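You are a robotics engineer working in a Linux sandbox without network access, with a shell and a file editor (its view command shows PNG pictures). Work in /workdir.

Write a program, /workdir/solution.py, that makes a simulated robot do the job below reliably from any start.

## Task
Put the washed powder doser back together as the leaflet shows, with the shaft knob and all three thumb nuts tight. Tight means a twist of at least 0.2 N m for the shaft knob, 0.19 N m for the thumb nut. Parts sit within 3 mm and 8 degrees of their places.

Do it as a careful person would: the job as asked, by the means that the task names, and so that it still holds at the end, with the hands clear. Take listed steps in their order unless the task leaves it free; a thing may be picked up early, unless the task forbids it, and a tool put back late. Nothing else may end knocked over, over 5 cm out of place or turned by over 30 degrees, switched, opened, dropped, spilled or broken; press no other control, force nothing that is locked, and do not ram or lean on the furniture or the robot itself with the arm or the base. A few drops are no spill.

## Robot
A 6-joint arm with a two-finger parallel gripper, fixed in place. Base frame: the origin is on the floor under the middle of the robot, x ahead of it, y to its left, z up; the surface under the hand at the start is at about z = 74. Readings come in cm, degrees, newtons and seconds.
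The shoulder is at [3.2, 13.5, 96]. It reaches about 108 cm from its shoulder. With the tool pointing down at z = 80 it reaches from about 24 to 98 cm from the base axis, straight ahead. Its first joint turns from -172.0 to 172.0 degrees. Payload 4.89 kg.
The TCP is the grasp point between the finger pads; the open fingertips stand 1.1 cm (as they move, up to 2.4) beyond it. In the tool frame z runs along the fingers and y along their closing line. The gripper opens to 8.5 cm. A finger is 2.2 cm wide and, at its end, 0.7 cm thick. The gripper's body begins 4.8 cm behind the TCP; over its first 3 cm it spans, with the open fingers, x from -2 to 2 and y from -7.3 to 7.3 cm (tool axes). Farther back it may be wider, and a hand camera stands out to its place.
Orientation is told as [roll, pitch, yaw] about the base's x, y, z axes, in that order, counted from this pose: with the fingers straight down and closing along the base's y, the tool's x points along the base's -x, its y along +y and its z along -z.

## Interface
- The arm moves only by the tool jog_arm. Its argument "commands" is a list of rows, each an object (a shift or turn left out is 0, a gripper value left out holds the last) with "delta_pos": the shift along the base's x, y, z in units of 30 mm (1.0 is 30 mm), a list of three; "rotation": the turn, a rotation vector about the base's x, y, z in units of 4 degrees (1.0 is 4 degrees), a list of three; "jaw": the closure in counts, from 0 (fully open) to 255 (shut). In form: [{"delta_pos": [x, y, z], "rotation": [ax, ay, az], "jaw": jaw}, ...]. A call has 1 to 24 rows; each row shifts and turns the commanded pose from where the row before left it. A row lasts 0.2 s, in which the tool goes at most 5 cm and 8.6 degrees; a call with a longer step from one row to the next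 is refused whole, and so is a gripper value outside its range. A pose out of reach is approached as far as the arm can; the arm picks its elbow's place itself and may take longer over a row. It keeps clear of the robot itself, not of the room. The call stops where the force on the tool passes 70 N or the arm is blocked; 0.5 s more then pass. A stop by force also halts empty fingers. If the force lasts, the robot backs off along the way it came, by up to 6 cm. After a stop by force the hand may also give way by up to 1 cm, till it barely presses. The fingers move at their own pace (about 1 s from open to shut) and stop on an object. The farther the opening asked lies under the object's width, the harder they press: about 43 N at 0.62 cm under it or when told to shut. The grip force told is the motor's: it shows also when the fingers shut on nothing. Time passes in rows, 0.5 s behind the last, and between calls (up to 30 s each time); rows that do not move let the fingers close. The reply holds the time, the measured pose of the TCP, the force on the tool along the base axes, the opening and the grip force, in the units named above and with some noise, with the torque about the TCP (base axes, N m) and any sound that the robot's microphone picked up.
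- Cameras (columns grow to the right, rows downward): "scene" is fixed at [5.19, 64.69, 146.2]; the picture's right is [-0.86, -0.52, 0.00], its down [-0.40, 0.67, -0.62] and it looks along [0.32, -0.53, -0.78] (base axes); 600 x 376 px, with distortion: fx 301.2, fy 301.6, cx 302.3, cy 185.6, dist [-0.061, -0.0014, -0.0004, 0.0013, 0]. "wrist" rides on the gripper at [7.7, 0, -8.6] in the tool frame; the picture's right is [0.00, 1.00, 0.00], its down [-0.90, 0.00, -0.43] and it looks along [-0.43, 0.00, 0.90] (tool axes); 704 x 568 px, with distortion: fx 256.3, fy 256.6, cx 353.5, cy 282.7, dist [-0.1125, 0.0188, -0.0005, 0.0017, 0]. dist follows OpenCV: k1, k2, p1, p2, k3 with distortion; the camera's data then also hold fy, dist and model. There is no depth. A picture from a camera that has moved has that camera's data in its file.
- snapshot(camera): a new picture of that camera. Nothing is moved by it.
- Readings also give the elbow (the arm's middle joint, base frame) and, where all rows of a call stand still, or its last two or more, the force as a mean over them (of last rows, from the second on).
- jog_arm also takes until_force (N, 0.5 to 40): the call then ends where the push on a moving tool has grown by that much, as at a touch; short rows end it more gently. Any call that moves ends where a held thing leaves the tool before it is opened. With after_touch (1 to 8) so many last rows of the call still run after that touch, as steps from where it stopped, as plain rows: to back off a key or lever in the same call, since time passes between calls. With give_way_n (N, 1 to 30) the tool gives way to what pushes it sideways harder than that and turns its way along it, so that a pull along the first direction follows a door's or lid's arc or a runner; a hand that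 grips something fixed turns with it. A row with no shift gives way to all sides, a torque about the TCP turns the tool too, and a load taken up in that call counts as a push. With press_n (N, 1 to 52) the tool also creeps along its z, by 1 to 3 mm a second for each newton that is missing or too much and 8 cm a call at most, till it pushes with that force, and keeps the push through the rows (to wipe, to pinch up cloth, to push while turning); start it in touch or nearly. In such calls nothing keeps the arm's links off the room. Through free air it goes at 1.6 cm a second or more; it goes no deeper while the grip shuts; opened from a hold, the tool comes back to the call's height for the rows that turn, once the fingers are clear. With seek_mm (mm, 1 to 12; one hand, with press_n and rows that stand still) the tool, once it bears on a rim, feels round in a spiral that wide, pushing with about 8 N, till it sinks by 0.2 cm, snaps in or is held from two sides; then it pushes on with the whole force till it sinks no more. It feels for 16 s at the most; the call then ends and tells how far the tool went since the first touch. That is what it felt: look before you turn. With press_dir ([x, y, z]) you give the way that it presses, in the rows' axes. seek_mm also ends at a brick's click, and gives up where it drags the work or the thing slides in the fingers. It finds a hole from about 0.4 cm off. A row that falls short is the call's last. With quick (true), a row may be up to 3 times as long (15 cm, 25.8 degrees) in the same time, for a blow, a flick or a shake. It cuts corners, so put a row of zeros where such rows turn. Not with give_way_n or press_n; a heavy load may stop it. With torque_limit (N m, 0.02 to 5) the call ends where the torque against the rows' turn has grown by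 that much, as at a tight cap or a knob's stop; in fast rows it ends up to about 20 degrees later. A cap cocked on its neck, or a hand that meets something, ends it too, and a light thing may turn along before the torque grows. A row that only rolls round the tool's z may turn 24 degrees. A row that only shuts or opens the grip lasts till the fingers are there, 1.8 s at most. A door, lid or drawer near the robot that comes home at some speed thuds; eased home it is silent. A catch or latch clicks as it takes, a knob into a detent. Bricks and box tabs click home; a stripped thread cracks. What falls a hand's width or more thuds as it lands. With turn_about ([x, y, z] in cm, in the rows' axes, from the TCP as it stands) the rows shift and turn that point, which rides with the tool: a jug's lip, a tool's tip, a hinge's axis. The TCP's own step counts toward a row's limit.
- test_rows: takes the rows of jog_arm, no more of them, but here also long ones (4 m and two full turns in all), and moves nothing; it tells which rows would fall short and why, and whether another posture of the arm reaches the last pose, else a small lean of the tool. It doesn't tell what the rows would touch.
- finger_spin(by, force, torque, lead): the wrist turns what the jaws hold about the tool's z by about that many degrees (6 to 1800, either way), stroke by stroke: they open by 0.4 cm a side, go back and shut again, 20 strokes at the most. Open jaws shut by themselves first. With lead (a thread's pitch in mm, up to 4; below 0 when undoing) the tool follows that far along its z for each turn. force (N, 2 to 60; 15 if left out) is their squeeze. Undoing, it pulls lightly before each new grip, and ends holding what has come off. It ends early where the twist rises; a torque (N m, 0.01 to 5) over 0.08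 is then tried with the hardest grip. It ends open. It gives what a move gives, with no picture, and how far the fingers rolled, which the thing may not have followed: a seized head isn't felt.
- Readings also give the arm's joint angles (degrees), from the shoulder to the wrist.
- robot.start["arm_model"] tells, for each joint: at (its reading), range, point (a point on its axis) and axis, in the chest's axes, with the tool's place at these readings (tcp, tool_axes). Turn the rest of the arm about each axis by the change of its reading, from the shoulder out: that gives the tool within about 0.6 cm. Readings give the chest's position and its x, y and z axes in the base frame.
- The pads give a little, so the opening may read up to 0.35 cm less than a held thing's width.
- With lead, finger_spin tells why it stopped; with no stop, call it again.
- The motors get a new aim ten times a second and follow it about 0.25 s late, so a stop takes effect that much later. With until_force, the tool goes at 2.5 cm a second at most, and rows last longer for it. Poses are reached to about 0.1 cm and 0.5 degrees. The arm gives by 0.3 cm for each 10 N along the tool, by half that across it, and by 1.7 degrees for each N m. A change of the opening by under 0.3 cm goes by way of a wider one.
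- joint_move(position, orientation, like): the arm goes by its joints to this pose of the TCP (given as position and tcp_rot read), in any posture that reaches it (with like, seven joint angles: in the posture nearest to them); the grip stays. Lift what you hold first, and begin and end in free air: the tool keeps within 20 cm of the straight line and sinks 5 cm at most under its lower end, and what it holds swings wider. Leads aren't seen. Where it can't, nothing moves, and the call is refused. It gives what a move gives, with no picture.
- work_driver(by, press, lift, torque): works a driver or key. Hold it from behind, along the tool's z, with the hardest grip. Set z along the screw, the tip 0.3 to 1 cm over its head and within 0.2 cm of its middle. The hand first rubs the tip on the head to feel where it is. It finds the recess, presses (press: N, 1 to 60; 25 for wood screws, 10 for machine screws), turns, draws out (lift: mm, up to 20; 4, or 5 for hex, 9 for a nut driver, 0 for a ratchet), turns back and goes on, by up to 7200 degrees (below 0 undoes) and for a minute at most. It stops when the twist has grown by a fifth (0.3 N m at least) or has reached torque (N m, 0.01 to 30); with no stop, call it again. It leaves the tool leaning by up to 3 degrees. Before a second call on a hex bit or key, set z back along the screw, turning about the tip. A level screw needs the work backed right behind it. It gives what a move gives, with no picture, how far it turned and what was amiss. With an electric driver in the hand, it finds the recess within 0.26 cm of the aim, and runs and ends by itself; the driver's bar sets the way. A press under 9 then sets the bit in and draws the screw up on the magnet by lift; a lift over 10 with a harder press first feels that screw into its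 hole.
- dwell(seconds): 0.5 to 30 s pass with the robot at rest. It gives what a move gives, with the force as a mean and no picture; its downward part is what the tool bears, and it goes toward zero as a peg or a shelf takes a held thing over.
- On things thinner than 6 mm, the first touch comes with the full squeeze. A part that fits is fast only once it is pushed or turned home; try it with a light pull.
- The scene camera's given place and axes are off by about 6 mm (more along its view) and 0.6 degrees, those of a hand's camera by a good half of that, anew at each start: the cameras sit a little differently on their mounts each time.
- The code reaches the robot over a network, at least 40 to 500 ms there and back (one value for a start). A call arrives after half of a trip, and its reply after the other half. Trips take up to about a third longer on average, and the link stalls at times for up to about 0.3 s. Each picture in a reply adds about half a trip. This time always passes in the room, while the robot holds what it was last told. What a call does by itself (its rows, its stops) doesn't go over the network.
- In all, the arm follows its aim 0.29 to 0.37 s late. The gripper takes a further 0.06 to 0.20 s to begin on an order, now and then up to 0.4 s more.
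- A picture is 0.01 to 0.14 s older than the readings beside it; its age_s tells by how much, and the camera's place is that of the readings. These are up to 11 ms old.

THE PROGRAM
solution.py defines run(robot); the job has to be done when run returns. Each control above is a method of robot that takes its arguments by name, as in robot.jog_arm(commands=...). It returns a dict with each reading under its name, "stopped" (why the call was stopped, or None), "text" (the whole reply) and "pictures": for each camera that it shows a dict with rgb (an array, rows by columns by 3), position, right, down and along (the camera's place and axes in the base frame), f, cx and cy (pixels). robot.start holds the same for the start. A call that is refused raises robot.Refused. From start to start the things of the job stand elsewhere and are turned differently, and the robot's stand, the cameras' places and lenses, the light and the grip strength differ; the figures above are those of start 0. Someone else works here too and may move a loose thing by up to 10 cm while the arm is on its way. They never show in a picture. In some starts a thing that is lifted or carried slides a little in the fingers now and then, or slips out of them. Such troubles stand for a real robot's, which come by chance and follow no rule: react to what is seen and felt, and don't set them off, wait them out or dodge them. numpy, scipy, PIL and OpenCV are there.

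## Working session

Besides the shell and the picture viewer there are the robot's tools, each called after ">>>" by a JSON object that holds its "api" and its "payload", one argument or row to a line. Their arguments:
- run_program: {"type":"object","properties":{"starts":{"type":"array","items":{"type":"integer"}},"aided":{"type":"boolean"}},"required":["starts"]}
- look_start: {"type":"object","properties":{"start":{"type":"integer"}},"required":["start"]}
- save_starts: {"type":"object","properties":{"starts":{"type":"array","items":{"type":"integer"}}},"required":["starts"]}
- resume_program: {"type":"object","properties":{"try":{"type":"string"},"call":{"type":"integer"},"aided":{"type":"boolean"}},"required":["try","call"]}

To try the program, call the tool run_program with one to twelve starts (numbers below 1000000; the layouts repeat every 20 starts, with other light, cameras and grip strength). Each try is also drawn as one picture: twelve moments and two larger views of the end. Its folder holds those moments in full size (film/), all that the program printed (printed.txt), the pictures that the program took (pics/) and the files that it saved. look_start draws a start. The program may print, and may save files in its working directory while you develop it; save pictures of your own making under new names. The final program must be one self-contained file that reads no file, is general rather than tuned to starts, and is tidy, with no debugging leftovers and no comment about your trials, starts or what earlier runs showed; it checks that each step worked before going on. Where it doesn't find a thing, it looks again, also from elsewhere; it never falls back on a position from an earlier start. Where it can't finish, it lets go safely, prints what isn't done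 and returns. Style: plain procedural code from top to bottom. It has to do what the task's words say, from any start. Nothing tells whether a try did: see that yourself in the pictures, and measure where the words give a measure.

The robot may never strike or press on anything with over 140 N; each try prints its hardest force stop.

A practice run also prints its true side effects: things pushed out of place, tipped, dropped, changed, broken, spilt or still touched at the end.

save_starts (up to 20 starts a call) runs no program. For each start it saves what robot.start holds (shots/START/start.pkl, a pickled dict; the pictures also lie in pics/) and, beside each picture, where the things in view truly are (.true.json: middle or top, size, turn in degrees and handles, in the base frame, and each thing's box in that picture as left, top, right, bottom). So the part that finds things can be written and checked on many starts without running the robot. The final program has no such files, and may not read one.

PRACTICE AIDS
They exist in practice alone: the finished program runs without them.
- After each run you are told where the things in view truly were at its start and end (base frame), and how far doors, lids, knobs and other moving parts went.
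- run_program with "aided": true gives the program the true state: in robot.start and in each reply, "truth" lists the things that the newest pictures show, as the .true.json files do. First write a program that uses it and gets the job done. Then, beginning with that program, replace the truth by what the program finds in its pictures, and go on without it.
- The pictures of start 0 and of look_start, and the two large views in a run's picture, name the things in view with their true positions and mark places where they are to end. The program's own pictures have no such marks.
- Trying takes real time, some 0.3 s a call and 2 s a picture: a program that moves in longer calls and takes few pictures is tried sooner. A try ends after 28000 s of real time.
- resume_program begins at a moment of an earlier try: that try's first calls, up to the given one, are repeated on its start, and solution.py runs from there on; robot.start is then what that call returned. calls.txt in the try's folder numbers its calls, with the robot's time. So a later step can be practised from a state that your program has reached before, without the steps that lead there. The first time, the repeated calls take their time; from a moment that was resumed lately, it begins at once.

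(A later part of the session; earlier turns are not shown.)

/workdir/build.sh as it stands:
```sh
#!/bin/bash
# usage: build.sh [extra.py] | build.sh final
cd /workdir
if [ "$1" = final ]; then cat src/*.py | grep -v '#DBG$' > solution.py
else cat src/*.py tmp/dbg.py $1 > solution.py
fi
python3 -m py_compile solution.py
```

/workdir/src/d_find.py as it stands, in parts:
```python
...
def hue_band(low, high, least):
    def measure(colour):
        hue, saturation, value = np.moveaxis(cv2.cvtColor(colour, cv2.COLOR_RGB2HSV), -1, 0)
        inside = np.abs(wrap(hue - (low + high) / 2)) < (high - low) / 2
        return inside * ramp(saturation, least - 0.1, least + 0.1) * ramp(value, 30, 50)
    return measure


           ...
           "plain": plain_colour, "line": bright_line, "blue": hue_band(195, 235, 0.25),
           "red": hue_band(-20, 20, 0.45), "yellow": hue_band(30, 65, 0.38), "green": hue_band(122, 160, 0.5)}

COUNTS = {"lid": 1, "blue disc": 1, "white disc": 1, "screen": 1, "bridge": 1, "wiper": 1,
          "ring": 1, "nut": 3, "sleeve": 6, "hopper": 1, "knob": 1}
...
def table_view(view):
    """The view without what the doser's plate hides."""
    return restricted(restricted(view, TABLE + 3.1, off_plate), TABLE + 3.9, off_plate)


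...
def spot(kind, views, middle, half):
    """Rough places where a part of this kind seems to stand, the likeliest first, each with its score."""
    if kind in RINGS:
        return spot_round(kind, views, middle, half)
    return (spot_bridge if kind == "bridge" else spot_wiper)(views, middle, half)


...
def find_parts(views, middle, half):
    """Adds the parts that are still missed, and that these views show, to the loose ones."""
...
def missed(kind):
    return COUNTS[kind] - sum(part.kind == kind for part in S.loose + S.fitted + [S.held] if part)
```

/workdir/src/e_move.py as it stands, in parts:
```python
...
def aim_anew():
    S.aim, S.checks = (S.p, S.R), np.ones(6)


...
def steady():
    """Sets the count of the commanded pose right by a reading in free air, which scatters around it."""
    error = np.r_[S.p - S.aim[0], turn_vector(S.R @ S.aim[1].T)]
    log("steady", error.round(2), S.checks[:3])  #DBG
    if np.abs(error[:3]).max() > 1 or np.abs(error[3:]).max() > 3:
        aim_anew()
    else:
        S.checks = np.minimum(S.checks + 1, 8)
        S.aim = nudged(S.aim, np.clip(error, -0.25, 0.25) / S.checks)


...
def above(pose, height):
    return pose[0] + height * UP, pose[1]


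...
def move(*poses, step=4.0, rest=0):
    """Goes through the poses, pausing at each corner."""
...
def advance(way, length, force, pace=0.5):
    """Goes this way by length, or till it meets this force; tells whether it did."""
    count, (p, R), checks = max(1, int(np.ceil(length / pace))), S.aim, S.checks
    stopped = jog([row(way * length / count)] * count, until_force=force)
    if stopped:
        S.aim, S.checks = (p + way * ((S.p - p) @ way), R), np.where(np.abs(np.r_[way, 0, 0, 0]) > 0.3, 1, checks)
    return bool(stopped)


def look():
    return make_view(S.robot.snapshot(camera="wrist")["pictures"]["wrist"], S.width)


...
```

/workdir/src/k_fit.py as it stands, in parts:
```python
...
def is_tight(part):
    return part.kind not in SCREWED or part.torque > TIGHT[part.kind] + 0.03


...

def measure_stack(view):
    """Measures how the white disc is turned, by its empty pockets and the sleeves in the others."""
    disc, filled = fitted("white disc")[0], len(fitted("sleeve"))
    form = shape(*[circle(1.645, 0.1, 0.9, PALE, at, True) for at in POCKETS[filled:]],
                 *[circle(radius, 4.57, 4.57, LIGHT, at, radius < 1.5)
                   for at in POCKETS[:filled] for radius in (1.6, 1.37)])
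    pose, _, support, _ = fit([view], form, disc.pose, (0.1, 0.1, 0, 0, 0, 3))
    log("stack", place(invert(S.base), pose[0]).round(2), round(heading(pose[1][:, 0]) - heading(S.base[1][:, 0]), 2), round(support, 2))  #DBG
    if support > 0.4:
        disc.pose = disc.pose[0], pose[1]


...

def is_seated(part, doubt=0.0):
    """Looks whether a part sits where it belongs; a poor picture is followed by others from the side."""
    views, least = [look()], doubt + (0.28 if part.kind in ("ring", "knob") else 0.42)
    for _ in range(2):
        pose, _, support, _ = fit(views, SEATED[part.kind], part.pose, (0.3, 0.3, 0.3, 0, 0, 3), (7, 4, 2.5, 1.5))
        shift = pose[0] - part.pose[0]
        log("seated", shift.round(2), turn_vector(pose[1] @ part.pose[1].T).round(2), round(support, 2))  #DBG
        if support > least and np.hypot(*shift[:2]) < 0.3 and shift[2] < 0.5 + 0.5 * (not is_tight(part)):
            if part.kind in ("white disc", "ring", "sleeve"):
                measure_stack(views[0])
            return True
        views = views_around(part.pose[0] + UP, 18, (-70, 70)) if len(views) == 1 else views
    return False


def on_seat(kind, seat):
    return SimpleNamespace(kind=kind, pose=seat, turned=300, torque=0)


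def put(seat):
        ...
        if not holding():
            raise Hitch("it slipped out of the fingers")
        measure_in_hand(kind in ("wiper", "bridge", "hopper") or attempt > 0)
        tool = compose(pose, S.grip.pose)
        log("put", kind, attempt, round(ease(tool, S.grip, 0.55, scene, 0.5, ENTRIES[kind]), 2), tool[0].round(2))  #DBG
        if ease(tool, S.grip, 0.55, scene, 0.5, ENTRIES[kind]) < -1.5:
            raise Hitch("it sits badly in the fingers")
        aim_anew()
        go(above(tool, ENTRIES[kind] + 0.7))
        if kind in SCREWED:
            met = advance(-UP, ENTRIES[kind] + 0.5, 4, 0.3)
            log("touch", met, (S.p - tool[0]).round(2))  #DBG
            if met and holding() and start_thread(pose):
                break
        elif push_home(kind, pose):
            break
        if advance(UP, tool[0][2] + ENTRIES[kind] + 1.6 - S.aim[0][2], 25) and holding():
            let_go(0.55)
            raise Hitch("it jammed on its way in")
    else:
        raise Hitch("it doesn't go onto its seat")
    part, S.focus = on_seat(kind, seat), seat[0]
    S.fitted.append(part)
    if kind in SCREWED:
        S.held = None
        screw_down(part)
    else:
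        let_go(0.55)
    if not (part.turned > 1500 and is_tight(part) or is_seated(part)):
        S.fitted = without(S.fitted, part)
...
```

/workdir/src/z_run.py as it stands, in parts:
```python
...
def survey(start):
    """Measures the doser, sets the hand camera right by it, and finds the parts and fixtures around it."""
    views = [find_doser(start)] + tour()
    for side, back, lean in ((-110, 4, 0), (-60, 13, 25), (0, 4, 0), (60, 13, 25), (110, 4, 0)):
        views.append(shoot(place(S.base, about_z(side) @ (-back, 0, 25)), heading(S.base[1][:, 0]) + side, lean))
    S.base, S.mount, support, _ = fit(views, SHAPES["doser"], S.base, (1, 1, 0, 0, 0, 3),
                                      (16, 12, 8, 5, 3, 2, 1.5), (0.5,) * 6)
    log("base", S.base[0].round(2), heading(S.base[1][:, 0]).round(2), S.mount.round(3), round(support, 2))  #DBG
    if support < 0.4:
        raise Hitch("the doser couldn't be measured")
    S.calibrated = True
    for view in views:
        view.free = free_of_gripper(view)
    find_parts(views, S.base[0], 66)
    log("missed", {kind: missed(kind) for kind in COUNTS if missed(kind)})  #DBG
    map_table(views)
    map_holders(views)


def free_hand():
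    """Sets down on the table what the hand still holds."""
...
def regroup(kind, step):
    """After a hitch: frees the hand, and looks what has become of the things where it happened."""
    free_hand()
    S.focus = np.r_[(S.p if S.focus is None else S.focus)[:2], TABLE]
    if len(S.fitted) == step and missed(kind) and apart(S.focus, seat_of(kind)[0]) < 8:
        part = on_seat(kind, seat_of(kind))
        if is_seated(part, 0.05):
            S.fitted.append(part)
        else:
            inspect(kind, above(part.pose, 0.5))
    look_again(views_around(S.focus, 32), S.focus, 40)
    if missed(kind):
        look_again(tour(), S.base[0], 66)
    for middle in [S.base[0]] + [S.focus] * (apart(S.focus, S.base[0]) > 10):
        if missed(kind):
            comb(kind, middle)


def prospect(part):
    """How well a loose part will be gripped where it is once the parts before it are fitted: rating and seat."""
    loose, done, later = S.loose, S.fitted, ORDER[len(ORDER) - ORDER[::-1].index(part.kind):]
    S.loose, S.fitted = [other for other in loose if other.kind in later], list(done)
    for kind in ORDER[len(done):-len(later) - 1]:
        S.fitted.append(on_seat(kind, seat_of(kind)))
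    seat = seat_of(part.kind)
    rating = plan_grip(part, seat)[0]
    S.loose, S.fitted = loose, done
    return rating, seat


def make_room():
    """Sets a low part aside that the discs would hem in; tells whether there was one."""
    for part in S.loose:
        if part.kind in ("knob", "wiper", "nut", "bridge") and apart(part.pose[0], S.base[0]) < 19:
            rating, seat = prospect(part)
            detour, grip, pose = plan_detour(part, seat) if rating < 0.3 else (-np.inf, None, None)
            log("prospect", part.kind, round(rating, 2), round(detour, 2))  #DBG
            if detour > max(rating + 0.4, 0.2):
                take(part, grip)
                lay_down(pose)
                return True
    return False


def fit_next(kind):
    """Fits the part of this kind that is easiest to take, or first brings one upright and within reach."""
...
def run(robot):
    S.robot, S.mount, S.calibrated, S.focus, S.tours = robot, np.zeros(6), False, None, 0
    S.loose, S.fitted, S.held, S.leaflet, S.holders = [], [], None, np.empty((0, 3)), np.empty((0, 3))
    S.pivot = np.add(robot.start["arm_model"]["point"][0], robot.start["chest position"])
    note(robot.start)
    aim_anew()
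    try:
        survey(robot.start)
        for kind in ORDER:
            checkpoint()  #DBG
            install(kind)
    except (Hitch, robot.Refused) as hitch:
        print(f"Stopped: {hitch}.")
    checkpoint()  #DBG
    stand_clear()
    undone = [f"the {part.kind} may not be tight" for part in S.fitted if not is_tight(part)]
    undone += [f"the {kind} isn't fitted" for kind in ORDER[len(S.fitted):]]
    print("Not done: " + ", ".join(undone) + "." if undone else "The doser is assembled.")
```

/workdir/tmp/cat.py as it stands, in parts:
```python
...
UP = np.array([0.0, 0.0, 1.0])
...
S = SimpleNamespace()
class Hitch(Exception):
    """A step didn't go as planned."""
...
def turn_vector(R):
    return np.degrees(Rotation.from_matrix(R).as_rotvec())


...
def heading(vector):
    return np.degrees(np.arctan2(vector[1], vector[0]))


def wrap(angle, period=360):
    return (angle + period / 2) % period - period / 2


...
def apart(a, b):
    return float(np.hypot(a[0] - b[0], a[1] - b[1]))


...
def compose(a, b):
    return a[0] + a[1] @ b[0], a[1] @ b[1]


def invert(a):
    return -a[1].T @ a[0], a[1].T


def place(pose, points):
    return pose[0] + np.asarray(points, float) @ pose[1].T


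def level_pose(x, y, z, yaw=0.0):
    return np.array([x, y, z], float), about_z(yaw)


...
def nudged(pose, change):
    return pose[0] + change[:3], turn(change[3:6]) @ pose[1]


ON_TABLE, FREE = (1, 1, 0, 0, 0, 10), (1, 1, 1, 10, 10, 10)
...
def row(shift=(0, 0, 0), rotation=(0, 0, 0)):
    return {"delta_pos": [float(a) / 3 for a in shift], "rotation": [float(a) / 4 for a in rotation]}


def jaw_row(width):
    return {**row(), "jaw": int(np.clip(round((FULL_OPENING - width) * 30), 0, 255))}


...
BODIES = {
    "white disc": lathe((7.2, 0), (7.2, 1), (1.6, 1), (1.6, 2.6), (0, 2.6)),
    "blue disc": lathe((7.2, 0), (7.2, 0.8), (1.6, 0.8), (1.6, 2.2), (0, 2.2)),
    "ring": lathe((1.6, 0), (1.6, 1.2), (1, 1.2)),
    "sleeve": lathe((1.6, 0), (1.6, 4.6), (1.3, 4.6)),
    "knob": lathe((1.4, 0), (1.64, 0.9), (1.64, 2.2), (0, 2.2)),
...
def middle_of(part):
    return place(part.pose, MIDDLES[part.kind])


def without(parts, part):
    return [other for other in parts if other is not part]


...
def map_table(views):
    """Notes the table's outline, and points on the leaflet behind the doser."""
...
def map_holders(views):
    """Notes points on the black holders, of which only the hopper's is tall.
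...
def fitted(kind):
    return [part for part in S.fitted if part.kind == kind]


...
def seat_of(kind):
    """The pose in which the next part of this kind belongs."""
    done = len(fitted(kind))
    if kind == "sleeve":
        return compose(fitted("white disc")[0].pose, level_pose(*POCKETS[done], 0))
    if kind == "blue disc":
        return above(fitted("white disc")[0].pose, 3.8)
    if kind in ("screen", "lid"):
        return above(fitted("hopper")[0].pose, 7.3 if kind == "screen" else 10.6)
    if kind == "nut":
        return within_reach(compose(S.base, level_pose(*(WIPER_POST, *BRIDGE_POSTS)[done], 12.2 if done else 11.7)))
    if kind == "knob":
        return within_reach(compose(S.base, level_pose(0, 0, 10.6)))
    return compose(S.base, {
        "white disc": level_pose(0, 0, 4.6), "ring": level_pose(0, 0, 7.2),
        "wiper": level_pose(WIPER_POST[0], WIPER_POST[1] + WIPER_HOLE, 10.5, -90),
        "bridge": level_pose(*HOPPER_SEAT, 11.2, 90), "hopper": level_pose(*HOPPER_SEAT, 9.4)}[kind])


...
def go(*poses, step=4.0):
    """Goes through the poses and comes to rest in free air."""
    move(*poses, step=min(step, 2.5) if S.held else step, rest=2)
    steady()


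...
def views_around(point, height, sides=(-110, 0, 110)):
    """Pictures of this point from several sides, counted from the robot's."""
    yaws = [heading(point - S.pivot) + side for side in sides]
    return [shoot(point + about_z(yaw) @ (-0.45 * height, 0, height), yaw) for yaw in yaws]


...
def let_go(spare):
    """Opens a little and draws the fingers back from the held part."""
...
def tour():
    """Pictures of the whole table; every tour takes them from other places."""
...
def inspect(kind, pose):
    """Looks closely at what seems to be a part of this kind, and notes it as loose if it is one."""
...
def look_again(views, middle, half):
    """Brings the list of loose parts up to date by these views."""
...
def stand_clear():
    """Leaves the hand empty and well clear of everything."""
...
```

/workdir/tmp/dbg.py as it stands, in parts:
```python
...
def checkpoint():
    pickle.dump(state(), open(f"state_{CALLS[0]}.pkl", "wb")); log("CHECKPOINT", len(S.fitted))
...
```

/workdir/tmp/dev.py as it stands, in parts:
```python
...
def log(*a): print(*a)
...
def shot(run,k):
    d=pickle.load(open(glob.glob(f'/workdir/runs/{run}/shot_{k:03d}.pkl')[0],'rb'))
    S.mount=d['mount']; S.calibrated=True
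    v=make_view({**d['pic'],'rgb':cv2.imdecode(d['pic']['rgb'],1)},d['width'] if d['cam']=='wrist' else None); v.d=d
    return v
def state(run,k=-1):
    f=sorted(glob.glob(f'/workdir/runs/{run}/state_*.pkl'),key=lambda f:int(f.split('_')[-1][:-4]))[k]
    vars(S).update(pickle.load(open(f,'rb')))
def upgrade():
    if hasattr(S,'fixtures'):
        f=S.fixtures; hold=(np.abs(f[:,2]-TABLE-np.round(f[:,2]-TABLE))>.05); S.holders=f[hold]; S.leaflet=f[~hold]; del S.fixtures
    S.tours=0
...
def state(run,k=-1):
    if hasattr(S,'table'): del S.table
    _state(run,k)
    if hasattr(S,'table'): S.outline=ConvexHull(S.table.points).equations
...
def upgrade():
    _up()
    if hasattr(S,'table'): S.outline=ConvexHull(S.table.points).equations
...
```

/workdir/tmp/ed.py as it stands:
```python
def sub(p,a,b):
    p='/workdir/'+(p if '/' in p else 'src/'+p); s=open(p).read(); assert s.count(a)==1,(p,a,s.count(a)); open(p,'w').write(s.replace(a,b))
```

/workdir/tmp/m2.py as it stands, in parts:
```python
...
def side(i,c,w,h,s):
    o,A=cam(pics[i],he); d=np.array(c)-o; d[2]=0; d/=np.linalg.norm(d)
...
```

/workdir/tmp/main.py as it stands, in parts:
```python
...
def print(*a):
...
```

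View /workdir/tmp/v.png

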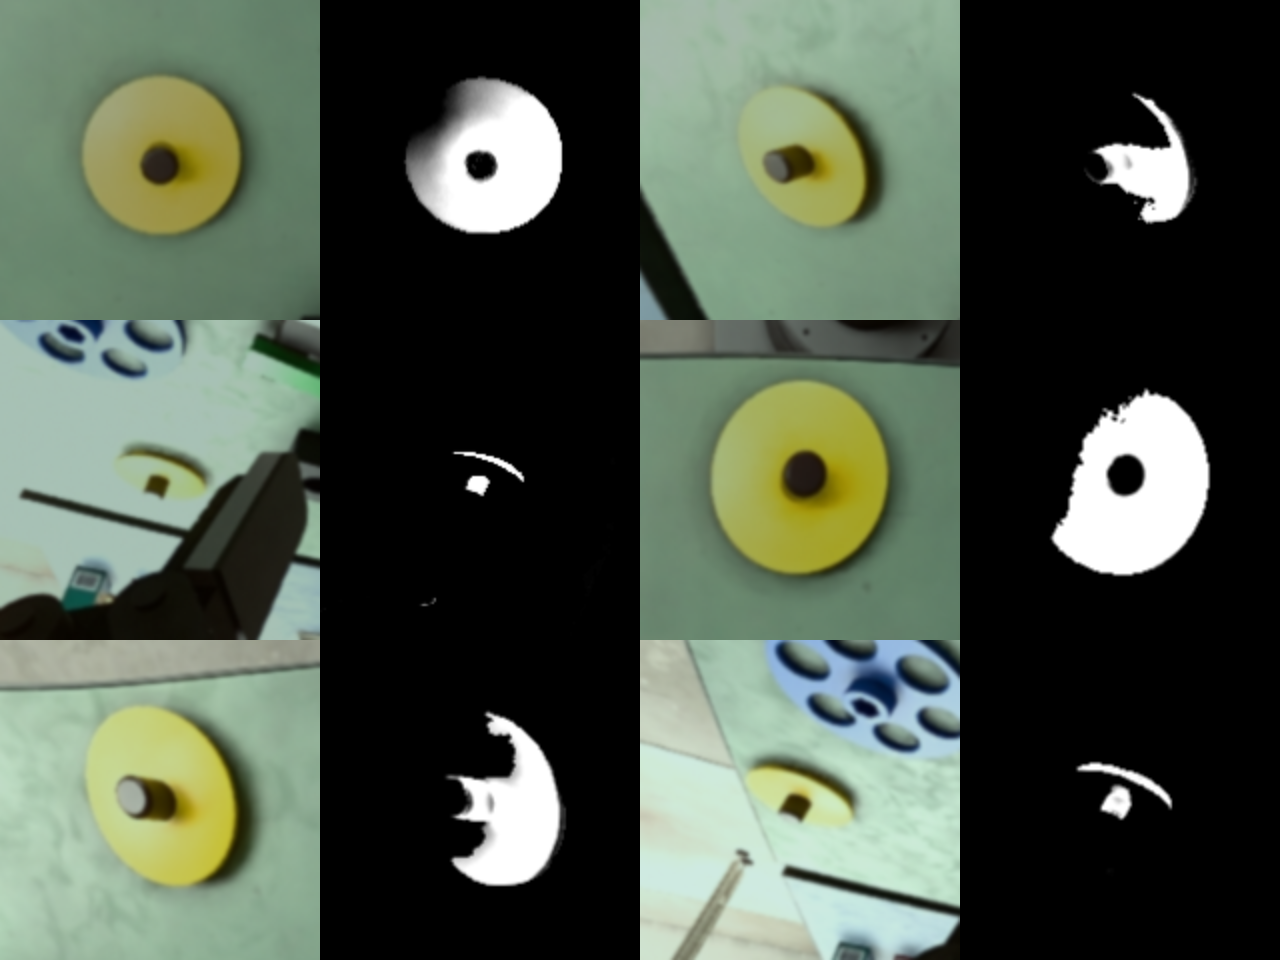

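```bash
cd /workdir && python3 - <<'EOF'
exec(open('/workdir/tmp/ed.py').read())
sub('d_find.py','"yellow": hue_band(30, 65, 0.38)','"yellow": hue_band(28, 84, 0.3)')
# yaw is corrected at once
sub('e_move.py','S.aim, S.checks = (S.p, S.R), np.ones(6)','S.aim, S.checks = (S.p, S.R), np.ones(5)')
sub('e_move.py','''    """Sets the count of the commanded pose right by a reading in free air, which scatters around it."""''',
'''    """Sets the count of the commanded pose right by a reading in free air; all but its yaw scatters around it."""''')
sub('e_move.py','S.aim = nudged(S.aim, np.clip(error, -0.25, 0.25) / S.checks)','S.aim = nudged(S.aim, np.r_[np.clip(error[:5], -0.25, 0.25) / S.checks, error[5]])')
sub('e_move.py','np.abs(np.r_[way, 0, 0, 0]) > 0.3','np.abs(np.r_[way, 0, 0]) > 0.3')
sub('k_fit.py','''        aim_anew()
        go(above(tool''','''        go(above(tool''')
sub('k_fit.py','''def measure_stack(view):
    """Measures how the white disc is turned, by its empty pockets and the sleeves in the others."""''','''def turn_stack(angle):
    """Notes that the discs and all between them have turned on the shaft; returns that turn as a pose."""
    turning = compose(compose(S.base, level_pose(0, 0, 0, angle)), invert(S.base))
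    for part in S.fitted:
        part.pose = compose(turning, part.pose)
    return turning


def measure_stack(view):
    """Measures how the white disc is turned in its play, by its empty pockets and the sleeves in the others."""''')
sub('k_fit.py','''        disc.pose = disc.pose[0], pose[1]
''','''        turn_stack(turn_vector(pose[1] @ disc.pose[1].T)[2])


def square_stack():
    """Turns the blue disc, which is seated and still held, and all under it to the middle of their play."""
    off = wrap(heading(S.R @ S.grip.pose[1][0]) - heading(S.base[1][:, 0]), 60)
    log("square", round(off, 2))  #DBG
    if abs(off) > 0.4:
        move(compose(turn_stack(-off), S.aim), rest=1)
''')
sub('k_fit.py','''def is_seated(part, doubt=0.0):
    """Looks whether a part sits where it belongs; a poor picture is followed by others from the side."""
    views, least = [look()], doubt + (0.28 if part.kind in ("ring", "knob") else 0.42)
''','''def is_seated(part, doubt=0.0):
    """Looks whether the part fitted last sits where it belongs, from the side too if need be; else strikes it off."""
    views, least = [look()], doubt + (0.28 if part.kind in ("ring", "knob") else 0.42)
    if part.kind in ("white disc", "ring", "sleeve"):
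        measure_stack(views[0])
''')
sub('k_fit.py','''            if part.kind in ("white disc", "ring", "sleeve"):
                measure_stack(views[0])
            return True
        views = views_around(part.pose[0] + UP, 18, (-70, 70)) if len(views) == 1 else views
    return False
''','''            return True
        views = views_around(part.pose[0] + UP, 18, (-70, 70)) if len(views) == 1 else views
    S.fitted = without(S.fitted, part)
    return False
''')
sub('k_fit.py','''    else:
        let_go(0.55)
    if not (part.turned > 1500 and is_tight(part) or is_seated(part)):
        S.fitted = without(S.fitted, part)
''','''    else:
        if kind == "blue disc":
            square_stack()
        let_go(0.55)
    if not (part.turned > 1500 and is_tight(part) or is_seated(part)):
''')
sub('z_run.py','''        part = on_seat(kind, seat_of(kind))
        if is_seated(part, 0.05):
            S.fitted.append(part)
        else:
            inspect(kind, above(part.pose, 0.5))
''','''        S.fitted.append(on_seat(kind, seat_of(kind)))
        if not is_seated(S.fitted[-1], 0.05):
            inspect(kind, above(seat_of(kind), 0.5))
''')
sub('z_run.py','''    map_table(views)
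    map_holders(views)
''','''    map_table(views)
    map_holders(views)
    if any(missed(kind) for kind in COUNTS):
        look_again(tour(), S.base[0], 66)
''')
EOF
cat > tmp/t66.py <<'EOF'
exec(open('/workdir/tmp/dev.py').read())
for d in sorted(glob.glob('runs/01[678]_*')+glob.glob('runs/020_*'))[int(sys.argv[1])::2]:
    run=d[5:]; state(run,0); upgrade(); old=S.loose; S.loose=[]
    n=int([l for l in open(d+'/log.txt') if '] base' in l][0].split(' p')[1].split(']')[0])
    views=[shot(run,k) for k in range(1,n+1)]; state(run,0); S.loose=[]
    find_parts(views,S.base[0],66)
    tv=[table_view(v) for v in views]
    print(run,{k:missed(k) for k in COUNTS if missed(k)},[(p.kind,p.pose[0].round(1)) for p in S.loose if not any(q.kind==p.kind and apart(q.pose[0],p.pose[0])<.2 for q in old)],[[round(a,2) for a,b in spot(k,tv,S.base[0],66)] for k in ('lid','nut')],flush=True)
EOF
(python3 tmp/t66.py 0 > tmp/o0.txt 2>&1 & python3 tmp/t66.py 1 > tmp/o1.txt 2>&1; wait); cat tmp/o0.txt tmp/o1.txt | cut -c1-200
```

```text
016_start12 {} [] [[0.94], [0.97, 0.89, 0.8]]
016_start18 {} [] [[0.95], [0.97, 0.91, 0.85]]
016_start7 {} [] [[0.93], [0.96, 0.95, 0.89]]
017_start0 {} [] [[0.9], [0.96, 0.93, 0.91]]
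017_start3 {} [] [[0.95], [0.97, 0.95, 0.91]]
017_start7 {} [] [[0.94], [0.96, 0.95, 0.9]]
018_start29 {} [] [[0.9], [0.96, 0.94, 0.89]]
018_start34 {} [] [[0.92], [0.96, 0.95, 0.84]]
018_start38 {} [] [[0.95], [0.97, 0.9, 0.85]]
020_start21 {} [] [[0.87], [0.95, 0.9, 0.82]]
020_start25 {} [] [[0.92], [0.97, 0.95, 0.93]]
020_start36 {} [('lid', array([ 15.8, -39.2,  74. ]))] [[0.81], [0.95, 0.94, 0.88]]
016_start17 {} [] [[0.92], [0.92, 0.89, 0.83]]
016_start2 {} [] [[0.86], [0.9, 0.89, 0.78]]
016_start8 {} [] [[0.93], [0.96, 0.95, 0.93]]
017_start18 {} [] [[0.95], [0.97, 0.91, 0.85]]
017_start6 {} [] [[0.85], [0.9, 0.87, 0.83]]
017_start9 {} [] [[0.9], [0.96, 0.94, 0.9]]
018_start31 {} [('lid', array([  9.7, -54.4,  74. ]))] [[0.61], [0.96, 0.96, 0.85]]
018_start35 {} [] [[0.78], [0.96, 0.96, 0.89]]
018_start39 {} [] [[0.91], [0.88, 0.86, 0.81]]
020_start24 {} [] [[0.9], [0.94, 0.89, 0.86]]
020_start30 {} [] [[0.89], [0.96, 0.94, 0.83]]
020_start58 {} [] [[0.97], [0.97, 0.91, 0.84]]
```

```bash
cd /workdir && cat > tmp/x_fault.py <<'EOF'
NAMES={'white dosing disc':'white disc','blue dosing disc':'blue disc','dosing sleeve':'sleeve','spacer ring':'ring','powder wiper':'wiper','hopper bridge':'bridge','steel hopper':'hopper','lump screen':'screen','hopper lid':'lid','shaft knob':'knob','thumb nut':'nut'}
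ARMED=[False]; RNG=[None]; DONE=set()
_put, _jog, _regroup, _install = put, jog, regroup, install
def put(seat):
    if RNG[0] is None: RNG[0]=np.random.default_rng(int(abs(S.base[0][0]*10000)))
    ARMED[0] = len(S.fitted) not in DONE and RNG[0].random() < CHANCE.get(S.held.kind, 0)
    DONE.add(len(S.fitted))
    _put(seat)
def jog(rows, **options):
    if ARMED[0] and len(rows) > 6:
        ARMED[0]=False
        way=np.cumsum([np.multiply(r["delta_pos"],3) for r in rows],0)+S.aim[0]
        near=[k for k in range(len(rows)-2) if apart(way[k],S.base[0])<NEAR]
        k=max(0,int(RNG[0].choice(near))-2) if near else len(rows)-4
        rows=list(rows[:k+4]); rows[k]={**rows[k],"jaw":jaw_row(S.width+1.5)["jaw"]}
        _jog(rows+[row()]*4); _jog([jaw_row(0)])
        log("TOSSED",S.held.kind,len(S.fitted),place(invert(S.base),S.p).round(1)); checkpoint()
        return "tossed"
    return _jog(rows, **options)
def tell(kind):
    for t in TRUTH:
        if NAMES.get(t["name"])==kind:
            p=np.array(t["centre"],float)
            if not any(q.kind==kind and np.linalg.norm(middle_of(q)-p)<.5 for q in S.fitted): log("TRUE",kind,place(invert(S.base),p).round(1),t.get("size"),"known" if any(q.kind==kind and np.linalg.norm(middle_of(q)-p)<1.3 for q in S.loose) else "UNKNOWN")
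def regroup(kind, step):
    _regroup(kind, step); tell(kind)
    if missed(kind) and S.hitches >= 2: raise Lost()
class Lost(Exception): pass
def install(kind):
    try: _install(kind)
    except (Lost, Hitch) as e:
        log("RESULT LOST", kind, repr(e)); print("LOST", kind); checkpoint()
        if kind not in ("sleeve","nut","knob"): raise Hitch("lost")
        stand_clear(); S.fitted.append(on_seat(kind, seat_of(kind))); S.fitted[-1].torque=1
        odd=[p for p in S.loose if p.kind==kind and not (p.slack!=FREE)]
        if missed(kind)<0 and odd: odd[0].kind=kind; S.leaflet=np.r_[S.leaflet,place(odd[0].pose,BODIES[kind])]; S.loose=without(S.loose,odd[0])
EOF
(cat tmp/x_fault.py; echo 'NEAR=16; CHANCE={"ring":.4,"sleeve":.3,"knob":.4,"nut":.3,"wiper":.3,"bridge":.3,"hopper":.3,"screen":.4,"lid":.4,"blue disc":.25,"white disc":.25}') > tmp/x.py; ./build.sh tmp/x.py
```

```text
(no output)
```

>>> {"api": "run_program", "payload": {
  "starts": [33,5,19,10],
  "aided": true
}}

```text
start 33: the program ran to its end; ended at 2082 s after 819 calls; force stops 0; side effects: none; picture: runs/021_start33/film.png
truly, at the start (base frame, cm): white dosing disc middle [60.5, 4.6, 75.3], turned -134.0 degrees; blue dosing disc middle [29.3, -27.1, 75.1], turned 136.0 degrees; dosing sleeve middle [82.3, -11.4, 76.3], turned -48.0 degrees; dosing sleeve middle [71.8, -15.2, 76.3], turned -48.0 degrees; dosing sleeve middle [82.3, 13.5, 76.3], turned 0.0 degrees; dosing sleeve middle [83.1, 0.5, 76.3], turned 82.0 degrees; dosing sleeve middle [69.1, -4.0, 76.3], turned -113.0 degrees; dosing sleeve middle [66.5, 15.2, 76.3], turned -67.0 degrees; spacer ring middle [87.4, 20.5, 74.6], turned -160.0 degrees; powder wiper middle [43.2, -32.8, 75.7],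 turned 41.0 degrees; hopper bridge middle [43.3, -10.4, 74.5], turned -111.0 degrees; steel hopper middle [38.8, -56.2, 80.2], turned -124.0 degrees; lump screen middle [48.6, -47.6, 75.5], turned 43.0 degrees; hopper lid middle [20.3, -48.2, 75.5], turned 137.0 degrees; shaft knob middle [89.6, -5.6, 75.1], turned 41.0 degrees; thumb nut middle [78.0, 16.4, 74.8], turned -132.0 degrees
truly, at the end (base frame, cm): white dosing disc middle [59.4, -24.0, 79.9], turned -134.0 degrees; blue dosing disc middle [59.4, -24.0, 83.5], turned 165.0 degrees; dosing sleeve middle [60.6, -19.5, 80.9], turned -89.0 degrees; dosing sleeve middle [64.1, -22.7, 80.9], turned -84.0 degrees; dosing sleeve middle [58.1, -28.6, 80.9], turned -59.0 degrees; dosing sleeve middle [56.0, -20.6, 80.9], turned 68.0 degrees; dosing sleeve middle [62.9, -27.4, 80.9], turned -144.0 degrees; dosing sleeve middle [54.7, -25.3, 80.9], turned 173.0 degrees; powder wiper middle [61.5, -16.4, 84.5], turned -134.0 degrees; hopper bridge middle [62.8, -27.4, 85.7], turned 45.0 degrees; steel hopper middle [62.8, -27.4, 89.0], turned -93.0 degrees; lump screen middle [51.6, -56.6, 75.6], turned 21.0 degrees; hopper lid middle [20.3, -48.2, 75.5], turned 137.0 degrees; shaft knob middle [59.4, -24.1, 85.7], turned 110.0 degrees; thumb nut middle [69.9, -20.4, 87.0], turned -20.0 degrees; thumb nut middle [55.7, -34.5, 87.0], turned -48.0 degrees
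white disc: the move ended early (tossed)
sleeve: the move ended early (tossed)
sleeve: the move ended early (tossed)
screen: the move ended early (tossed)
screen: the fingers didn't close on it
screen: there is no way to grip it
screen: there is no way to grip it
screen: there is no way to grip it
screen: there is no way to grip it
screen: there is no way to grip it
LOST screen
Stopped: lost.
Not done: the screen isn't fitted, the lid isn't fitted.

start 5: the program ran to its end; ended at 2337 s after 886 calls; force stops 0; side effects: none; picture: runs/021_start5/film.png
truly, at the start (base frame, cm): white dosing disc middle [71.9, 4.9, 75.3], turned -122.0 degrees; blue dosing disc middle [35.2, -26.5, 75.1], turned -136.0 degrees; dosing sleeve middle [87.3, -13.8, 76.3], turned -12.0 degrees; dosing sleeve middle [56.8, -0.8, 76.3], turned 166.0 degrees; dosing sleeve middle [93.1, -9.4, 76.3], turned 145.0 degrees; dosing sleeve middle [42.4, -10.5, 76.3], turned -41.0 degrees; dosing sleeve middle [80.7, -10.0, 76.3], turned -148.0 degrees; dosing sleeve middle [82.0, -19.1, 76.3], turned 162.0 degrees; spacer ring middle [91.7, 28.7, 74.6], turned -10.0 degrees; powder wiper middle [55.0, -56.8, 75.1], turned 109.0 degrees; hopper bridge middle [57.3, -12.2, 74.5], turned -139.0 degrees; steel hopper middle [60.0, -39.2, 79.6], turned 61.0 degrees; lump screen middle [31.8, -44.9, 75.5], turned -150.0 degrees; hopper lid middle [19.8, -35.4, 75.5], turned -95.0 degrees; shaft knob middle [89.8, 20.6, 75.1], turned -11.0 degrees; thumb nut middle [50.1, -10.7, 74.8], turned 159.0 degrees
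truly, at the end (base frame, cm): white dosing disc middle [66.4, -24.1, 79.9], turned -135.0 degrees; blue dosing disc middle [66.4, -24.1, 83.5], turned -134.0 degrees; dosing sleeve middle [67.7, -19.4, 80.9], turned -72.0 degrees; dosing sleeve middle [63.1, -20.7, 80.9], turned 175.0 degrees; dosing sleeve middle [65.2, -28.8, 80.9], turned 101.0 degrees; dosing sleeve middle [61.8, -25.3, 80.9], turned 18.0 degrees; dosing sleeve middle [71.1, -22.9, 80.9], turned -89.0 degrees; powder wiper middle [68.6, -16.3, 84.5], turned -135.0 degrees; hopper bridge middle [69.9, -27.4, 85.7], turned 45.0 degrees; steel hopper middle [69.9, -27.5, 89.0], turned 62.0 degrees; hopper lid middle [69.8, -27.5, 95.5], turned -35.0 degrees; shaft knob middle [66.5, -24.1, 85.7], turned -172.0 degrees; thumb nut middle [57.6, -2.2, 74.8], turned 175.0 degrees; thumb nut middle [76.9, -20.4, 87.0], turned 77.0 degrees; thumb nut middle [70.7, -14.2, 86.5], turned -18.0 degrees; leaflet middle [100.3, -23.6, 87.3], turned -132.0 degrees
white disc: the move ended early (tossed)
ring: the move ended early (tossed)
sleeve: the move ended early (tossed)
sleeve: it isn't where it was
knob: the move ended early (tossed)
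nut: the move ended early (tossed)
nut: there is no way to grip it
nut: there is no way to grip it
nut: there is no way to grip it
nut: there is no way to grip it
nut: there is no way to grip it
nut: there is no way to grip it
nut: there is no way to grip it
LOST nut
The doser is assembled.

start 19: the program ran to its end; ended at 2230 s after 885 calls; force stops 0; side effects: none; picture: runs/021_start19/film.png
truly, at the start (base frame, cm): white dosing disc middle [54.4, -8.5, 75.3], turned -135.0 degrees; blue dosing disc middle [23.3, -40.5, 75.1], turned 48.0 degrees; dosing sleeve middle [70.8, 5.6, 76.3], turned -65.0 degrees; dosing sleeve middle [65.3, -47.5, 76.3], turned -119.0 degrees; dosing sleeve middle [78.3, -20.9, 76.3], turned 109.0 degrees; dosing sleeve middle [74.4, -9.8, 76.3], turned 118.0 degrees; dosing sleeve middle [64.8, -22.6, 76.3], turned 105.0 degrees; dosing sleeve middle [72.5, -3.3, 76.3], turned 44.0 degrees; spacer ring middle [78.7, -6.1, 74.6], turned -142.0 degrees; powder wiper middle [14.9, -51.2, 75.1], turned -32.0 degrees; hopper bridge middle [39.5, -24.0, 74.5], turned -145.0 degrees; steel hopper middle [55.2, -55.5, 79.6], turned 105.0 degrees; lump screen middle [23.8, -73.5, 75.5], turned 151.0 degrees; hopper lid middle [4.0, -54.8, 75.5], turned 162.0 degrees; shaft knob middle [65.1, 12.7, 75.1], turned -62.0 degrees; thumb nut middle [31.0, -22.1, 74.8], turned -129.0 degrees
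truly, at the end (base frame, cm): white dosing disc middle [52.3, -38.2, 79.9], turned -133.0 degrees; blue dosing disc middle [52.3, -38.2, 83.5], turned 106.0 degrees; dosing sleeve middle [47.8, -39.6, 80.9], turned 176.0 degrees; dosing sleeve middle [55.9, -41.5, 80.9], turned -119.0 degrees; dosing sleeve middle [53.5, -33.5, 80.9], turned 63.0 degrees; dosing sleeve middle [48.8, -34.9, 80.9], turned 120.0 degrees; dosing sleeve middle [56.9, -36.8, 80.9], turned 16.0 degrees; dosing sleeve middle [51.2, -42.8, 80.9], turned 95.0 degrees; powder wiper middle [77.7, -9.9, 78.3], turned 48.0 degrees; hopper bridge middle [39.5, -24.0, 74.5], turned -145.0 degrees; steel hopper middle [55.2, -55.5, 79.6], turned 105.0 degrees; lump screen middle [23.8, -73.5, 75.5], turned 151.0 degrees; hopper lid middle [4.0, -54.8, 75.5], turned 162.0 degrees; shaft knob middle [52.3, -38.2, 85.7], turned -4.0 degrees; thumb nut middle [31.0, -22.1, 74.8], turned -129.0 degrees; thumb nut middle [45.5, -2.9, 74.8], turned 51.0 degrees
sleeve: the move ended early (tossed)
sleeve: the move ended early (tossed)
knob: the fingers didn't close on it
wiper: the move ended early (tossed)
wiper: it isn't where it was
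LOST wiper
Stopped: lost.
Not done: the wiper isn't fitted, the nut isn't fitted, the bridge isn't fitted, the nut isn't fitted, the nut isn't fitted, the hopper isn't fitted, the screen isn't fitted, the lid isn't fitted.

start 10: the program ran to its end; ended at 4029 s after 1449 calls; force stops 0; side effects: none; picture: runs/021_start10/film.png
truly, at the start (base frame, cm): white dosing disc middle [58.5, 7.6, 75.3], turned 50.0 degrees; blue dosing disc middle [27.4, -26.0, 75.1], turned 142.0 degrees; dosing sleeve middle [72.5, 18.6, 76.3], turned -114.0 degrees; dosing sleeve middle [91.9, 2.0, 76.3], turned 105.0 degrees; dosing sleeve middle [87.6, 15.1, 76.3], turned -44.0 degrees; dosing sleeve middle [68.5, -33.8, 76.3], turned 170.0 degrees; dosing sleeve middle [74.0, 8.5, 76.3], turned 20.0 degrees; dosing sleeve middle [86.3, 6.5, 76.3], turned 77.0 degrees; spacer ring middle [82.3, -7.3, 74.6], turned 111.0 degrees; powder wiper middle [41.2, -8.8, 75.1], turned -127.0 degrees; hopper bridge middle [49.7, -16.0, 74.5], turned -123.0 degrees; steel hopper middle [54.1, -49.3, 79.6], turned -4.0 degrees; lump screen middle [23.5, -45.3, 75.5], turned -112.0 degrees; hopper lid middle [15.0, -35.8, 75.5], turned -135.0 degrees; shaft knob middle [78.9, 15.4, 75.1], turned 113.0 degrees; thumb nut middle [78.6, 23.4, 74.8], turned -23.0 degrees
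truly, at the end (base frame, cm): white dosing disc middle [59.4, -24.0, 79.9], turned -15.0 degrees; blue dosing disc middle [59.4, -24.0, 83.5], turned 165.0 degrees; dosing sleeve middle [56.1, -20.7, 80.9], turned -122.0 degrees; dosing sleeve middle [16.7, -5.3, 6.1], turned -50.0 degrees; dosing sleeve middle [54.8, -25.2, 80.9], turned 150.0 degrees; dosing sleeve middle [64.0, -22.8, 80.9], turned 50.0 degrees; dosing sleeve middle [60.6, -19.4, 80.9], turned 45.0 degrees; powder wiper middle [61.5, -16.3, 84.5], turned -135.0 degrees; hopper bridge middle [62.8, -27.4, 85.7], turned 45.0 degrees; steel hopper middle [62.8, -27.4, 89.0], turned 11.0 degrees; hopper lid middle [62.8, -27.4, 95.5], turned -88.0 degrees; shaft knob middle [59.4, -24.1, 85.7], turned -49.0 degrees; thumb nut middle [69.9, -20.4, 87.0], turned -115.0 degrees; thumb nut middle [63.6, -14.2, 86.5], turned -17.0 degrees; thumb nut middle [55.7, -34.5, 87.0], turned -65.0 degrees; wiper rest middle [40.3, -34.6, 74.8], turned -135.0 degrees
white disc: it isn't where it was
ring: the move ended early (stopped in row 22: the held thing left the tool; the commanded pose is now the measured one)
sleeve: it slipped out of the fingers
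sleeve: the move ended early (tossed)
sleeve: the move ended early (stopped in row 1: the held thing left the tool; the commanded pose is now the measured one)
sleeve: it wasn't found
sleeve: it wasn't found
LOST sleeve
knob: the move ended early (tossed)
wiper: the move ended early (tossed)
nut: the move ended early (tossed)
nut: it slipped out of the fingers
nut: it slipped out of the fingers
nut: the fingers met something on their way down
nut: it slipped out of the fingers
nut: the move ended early (tossed)
lid: the move ended early (tossed)
The doser is assembled.
```

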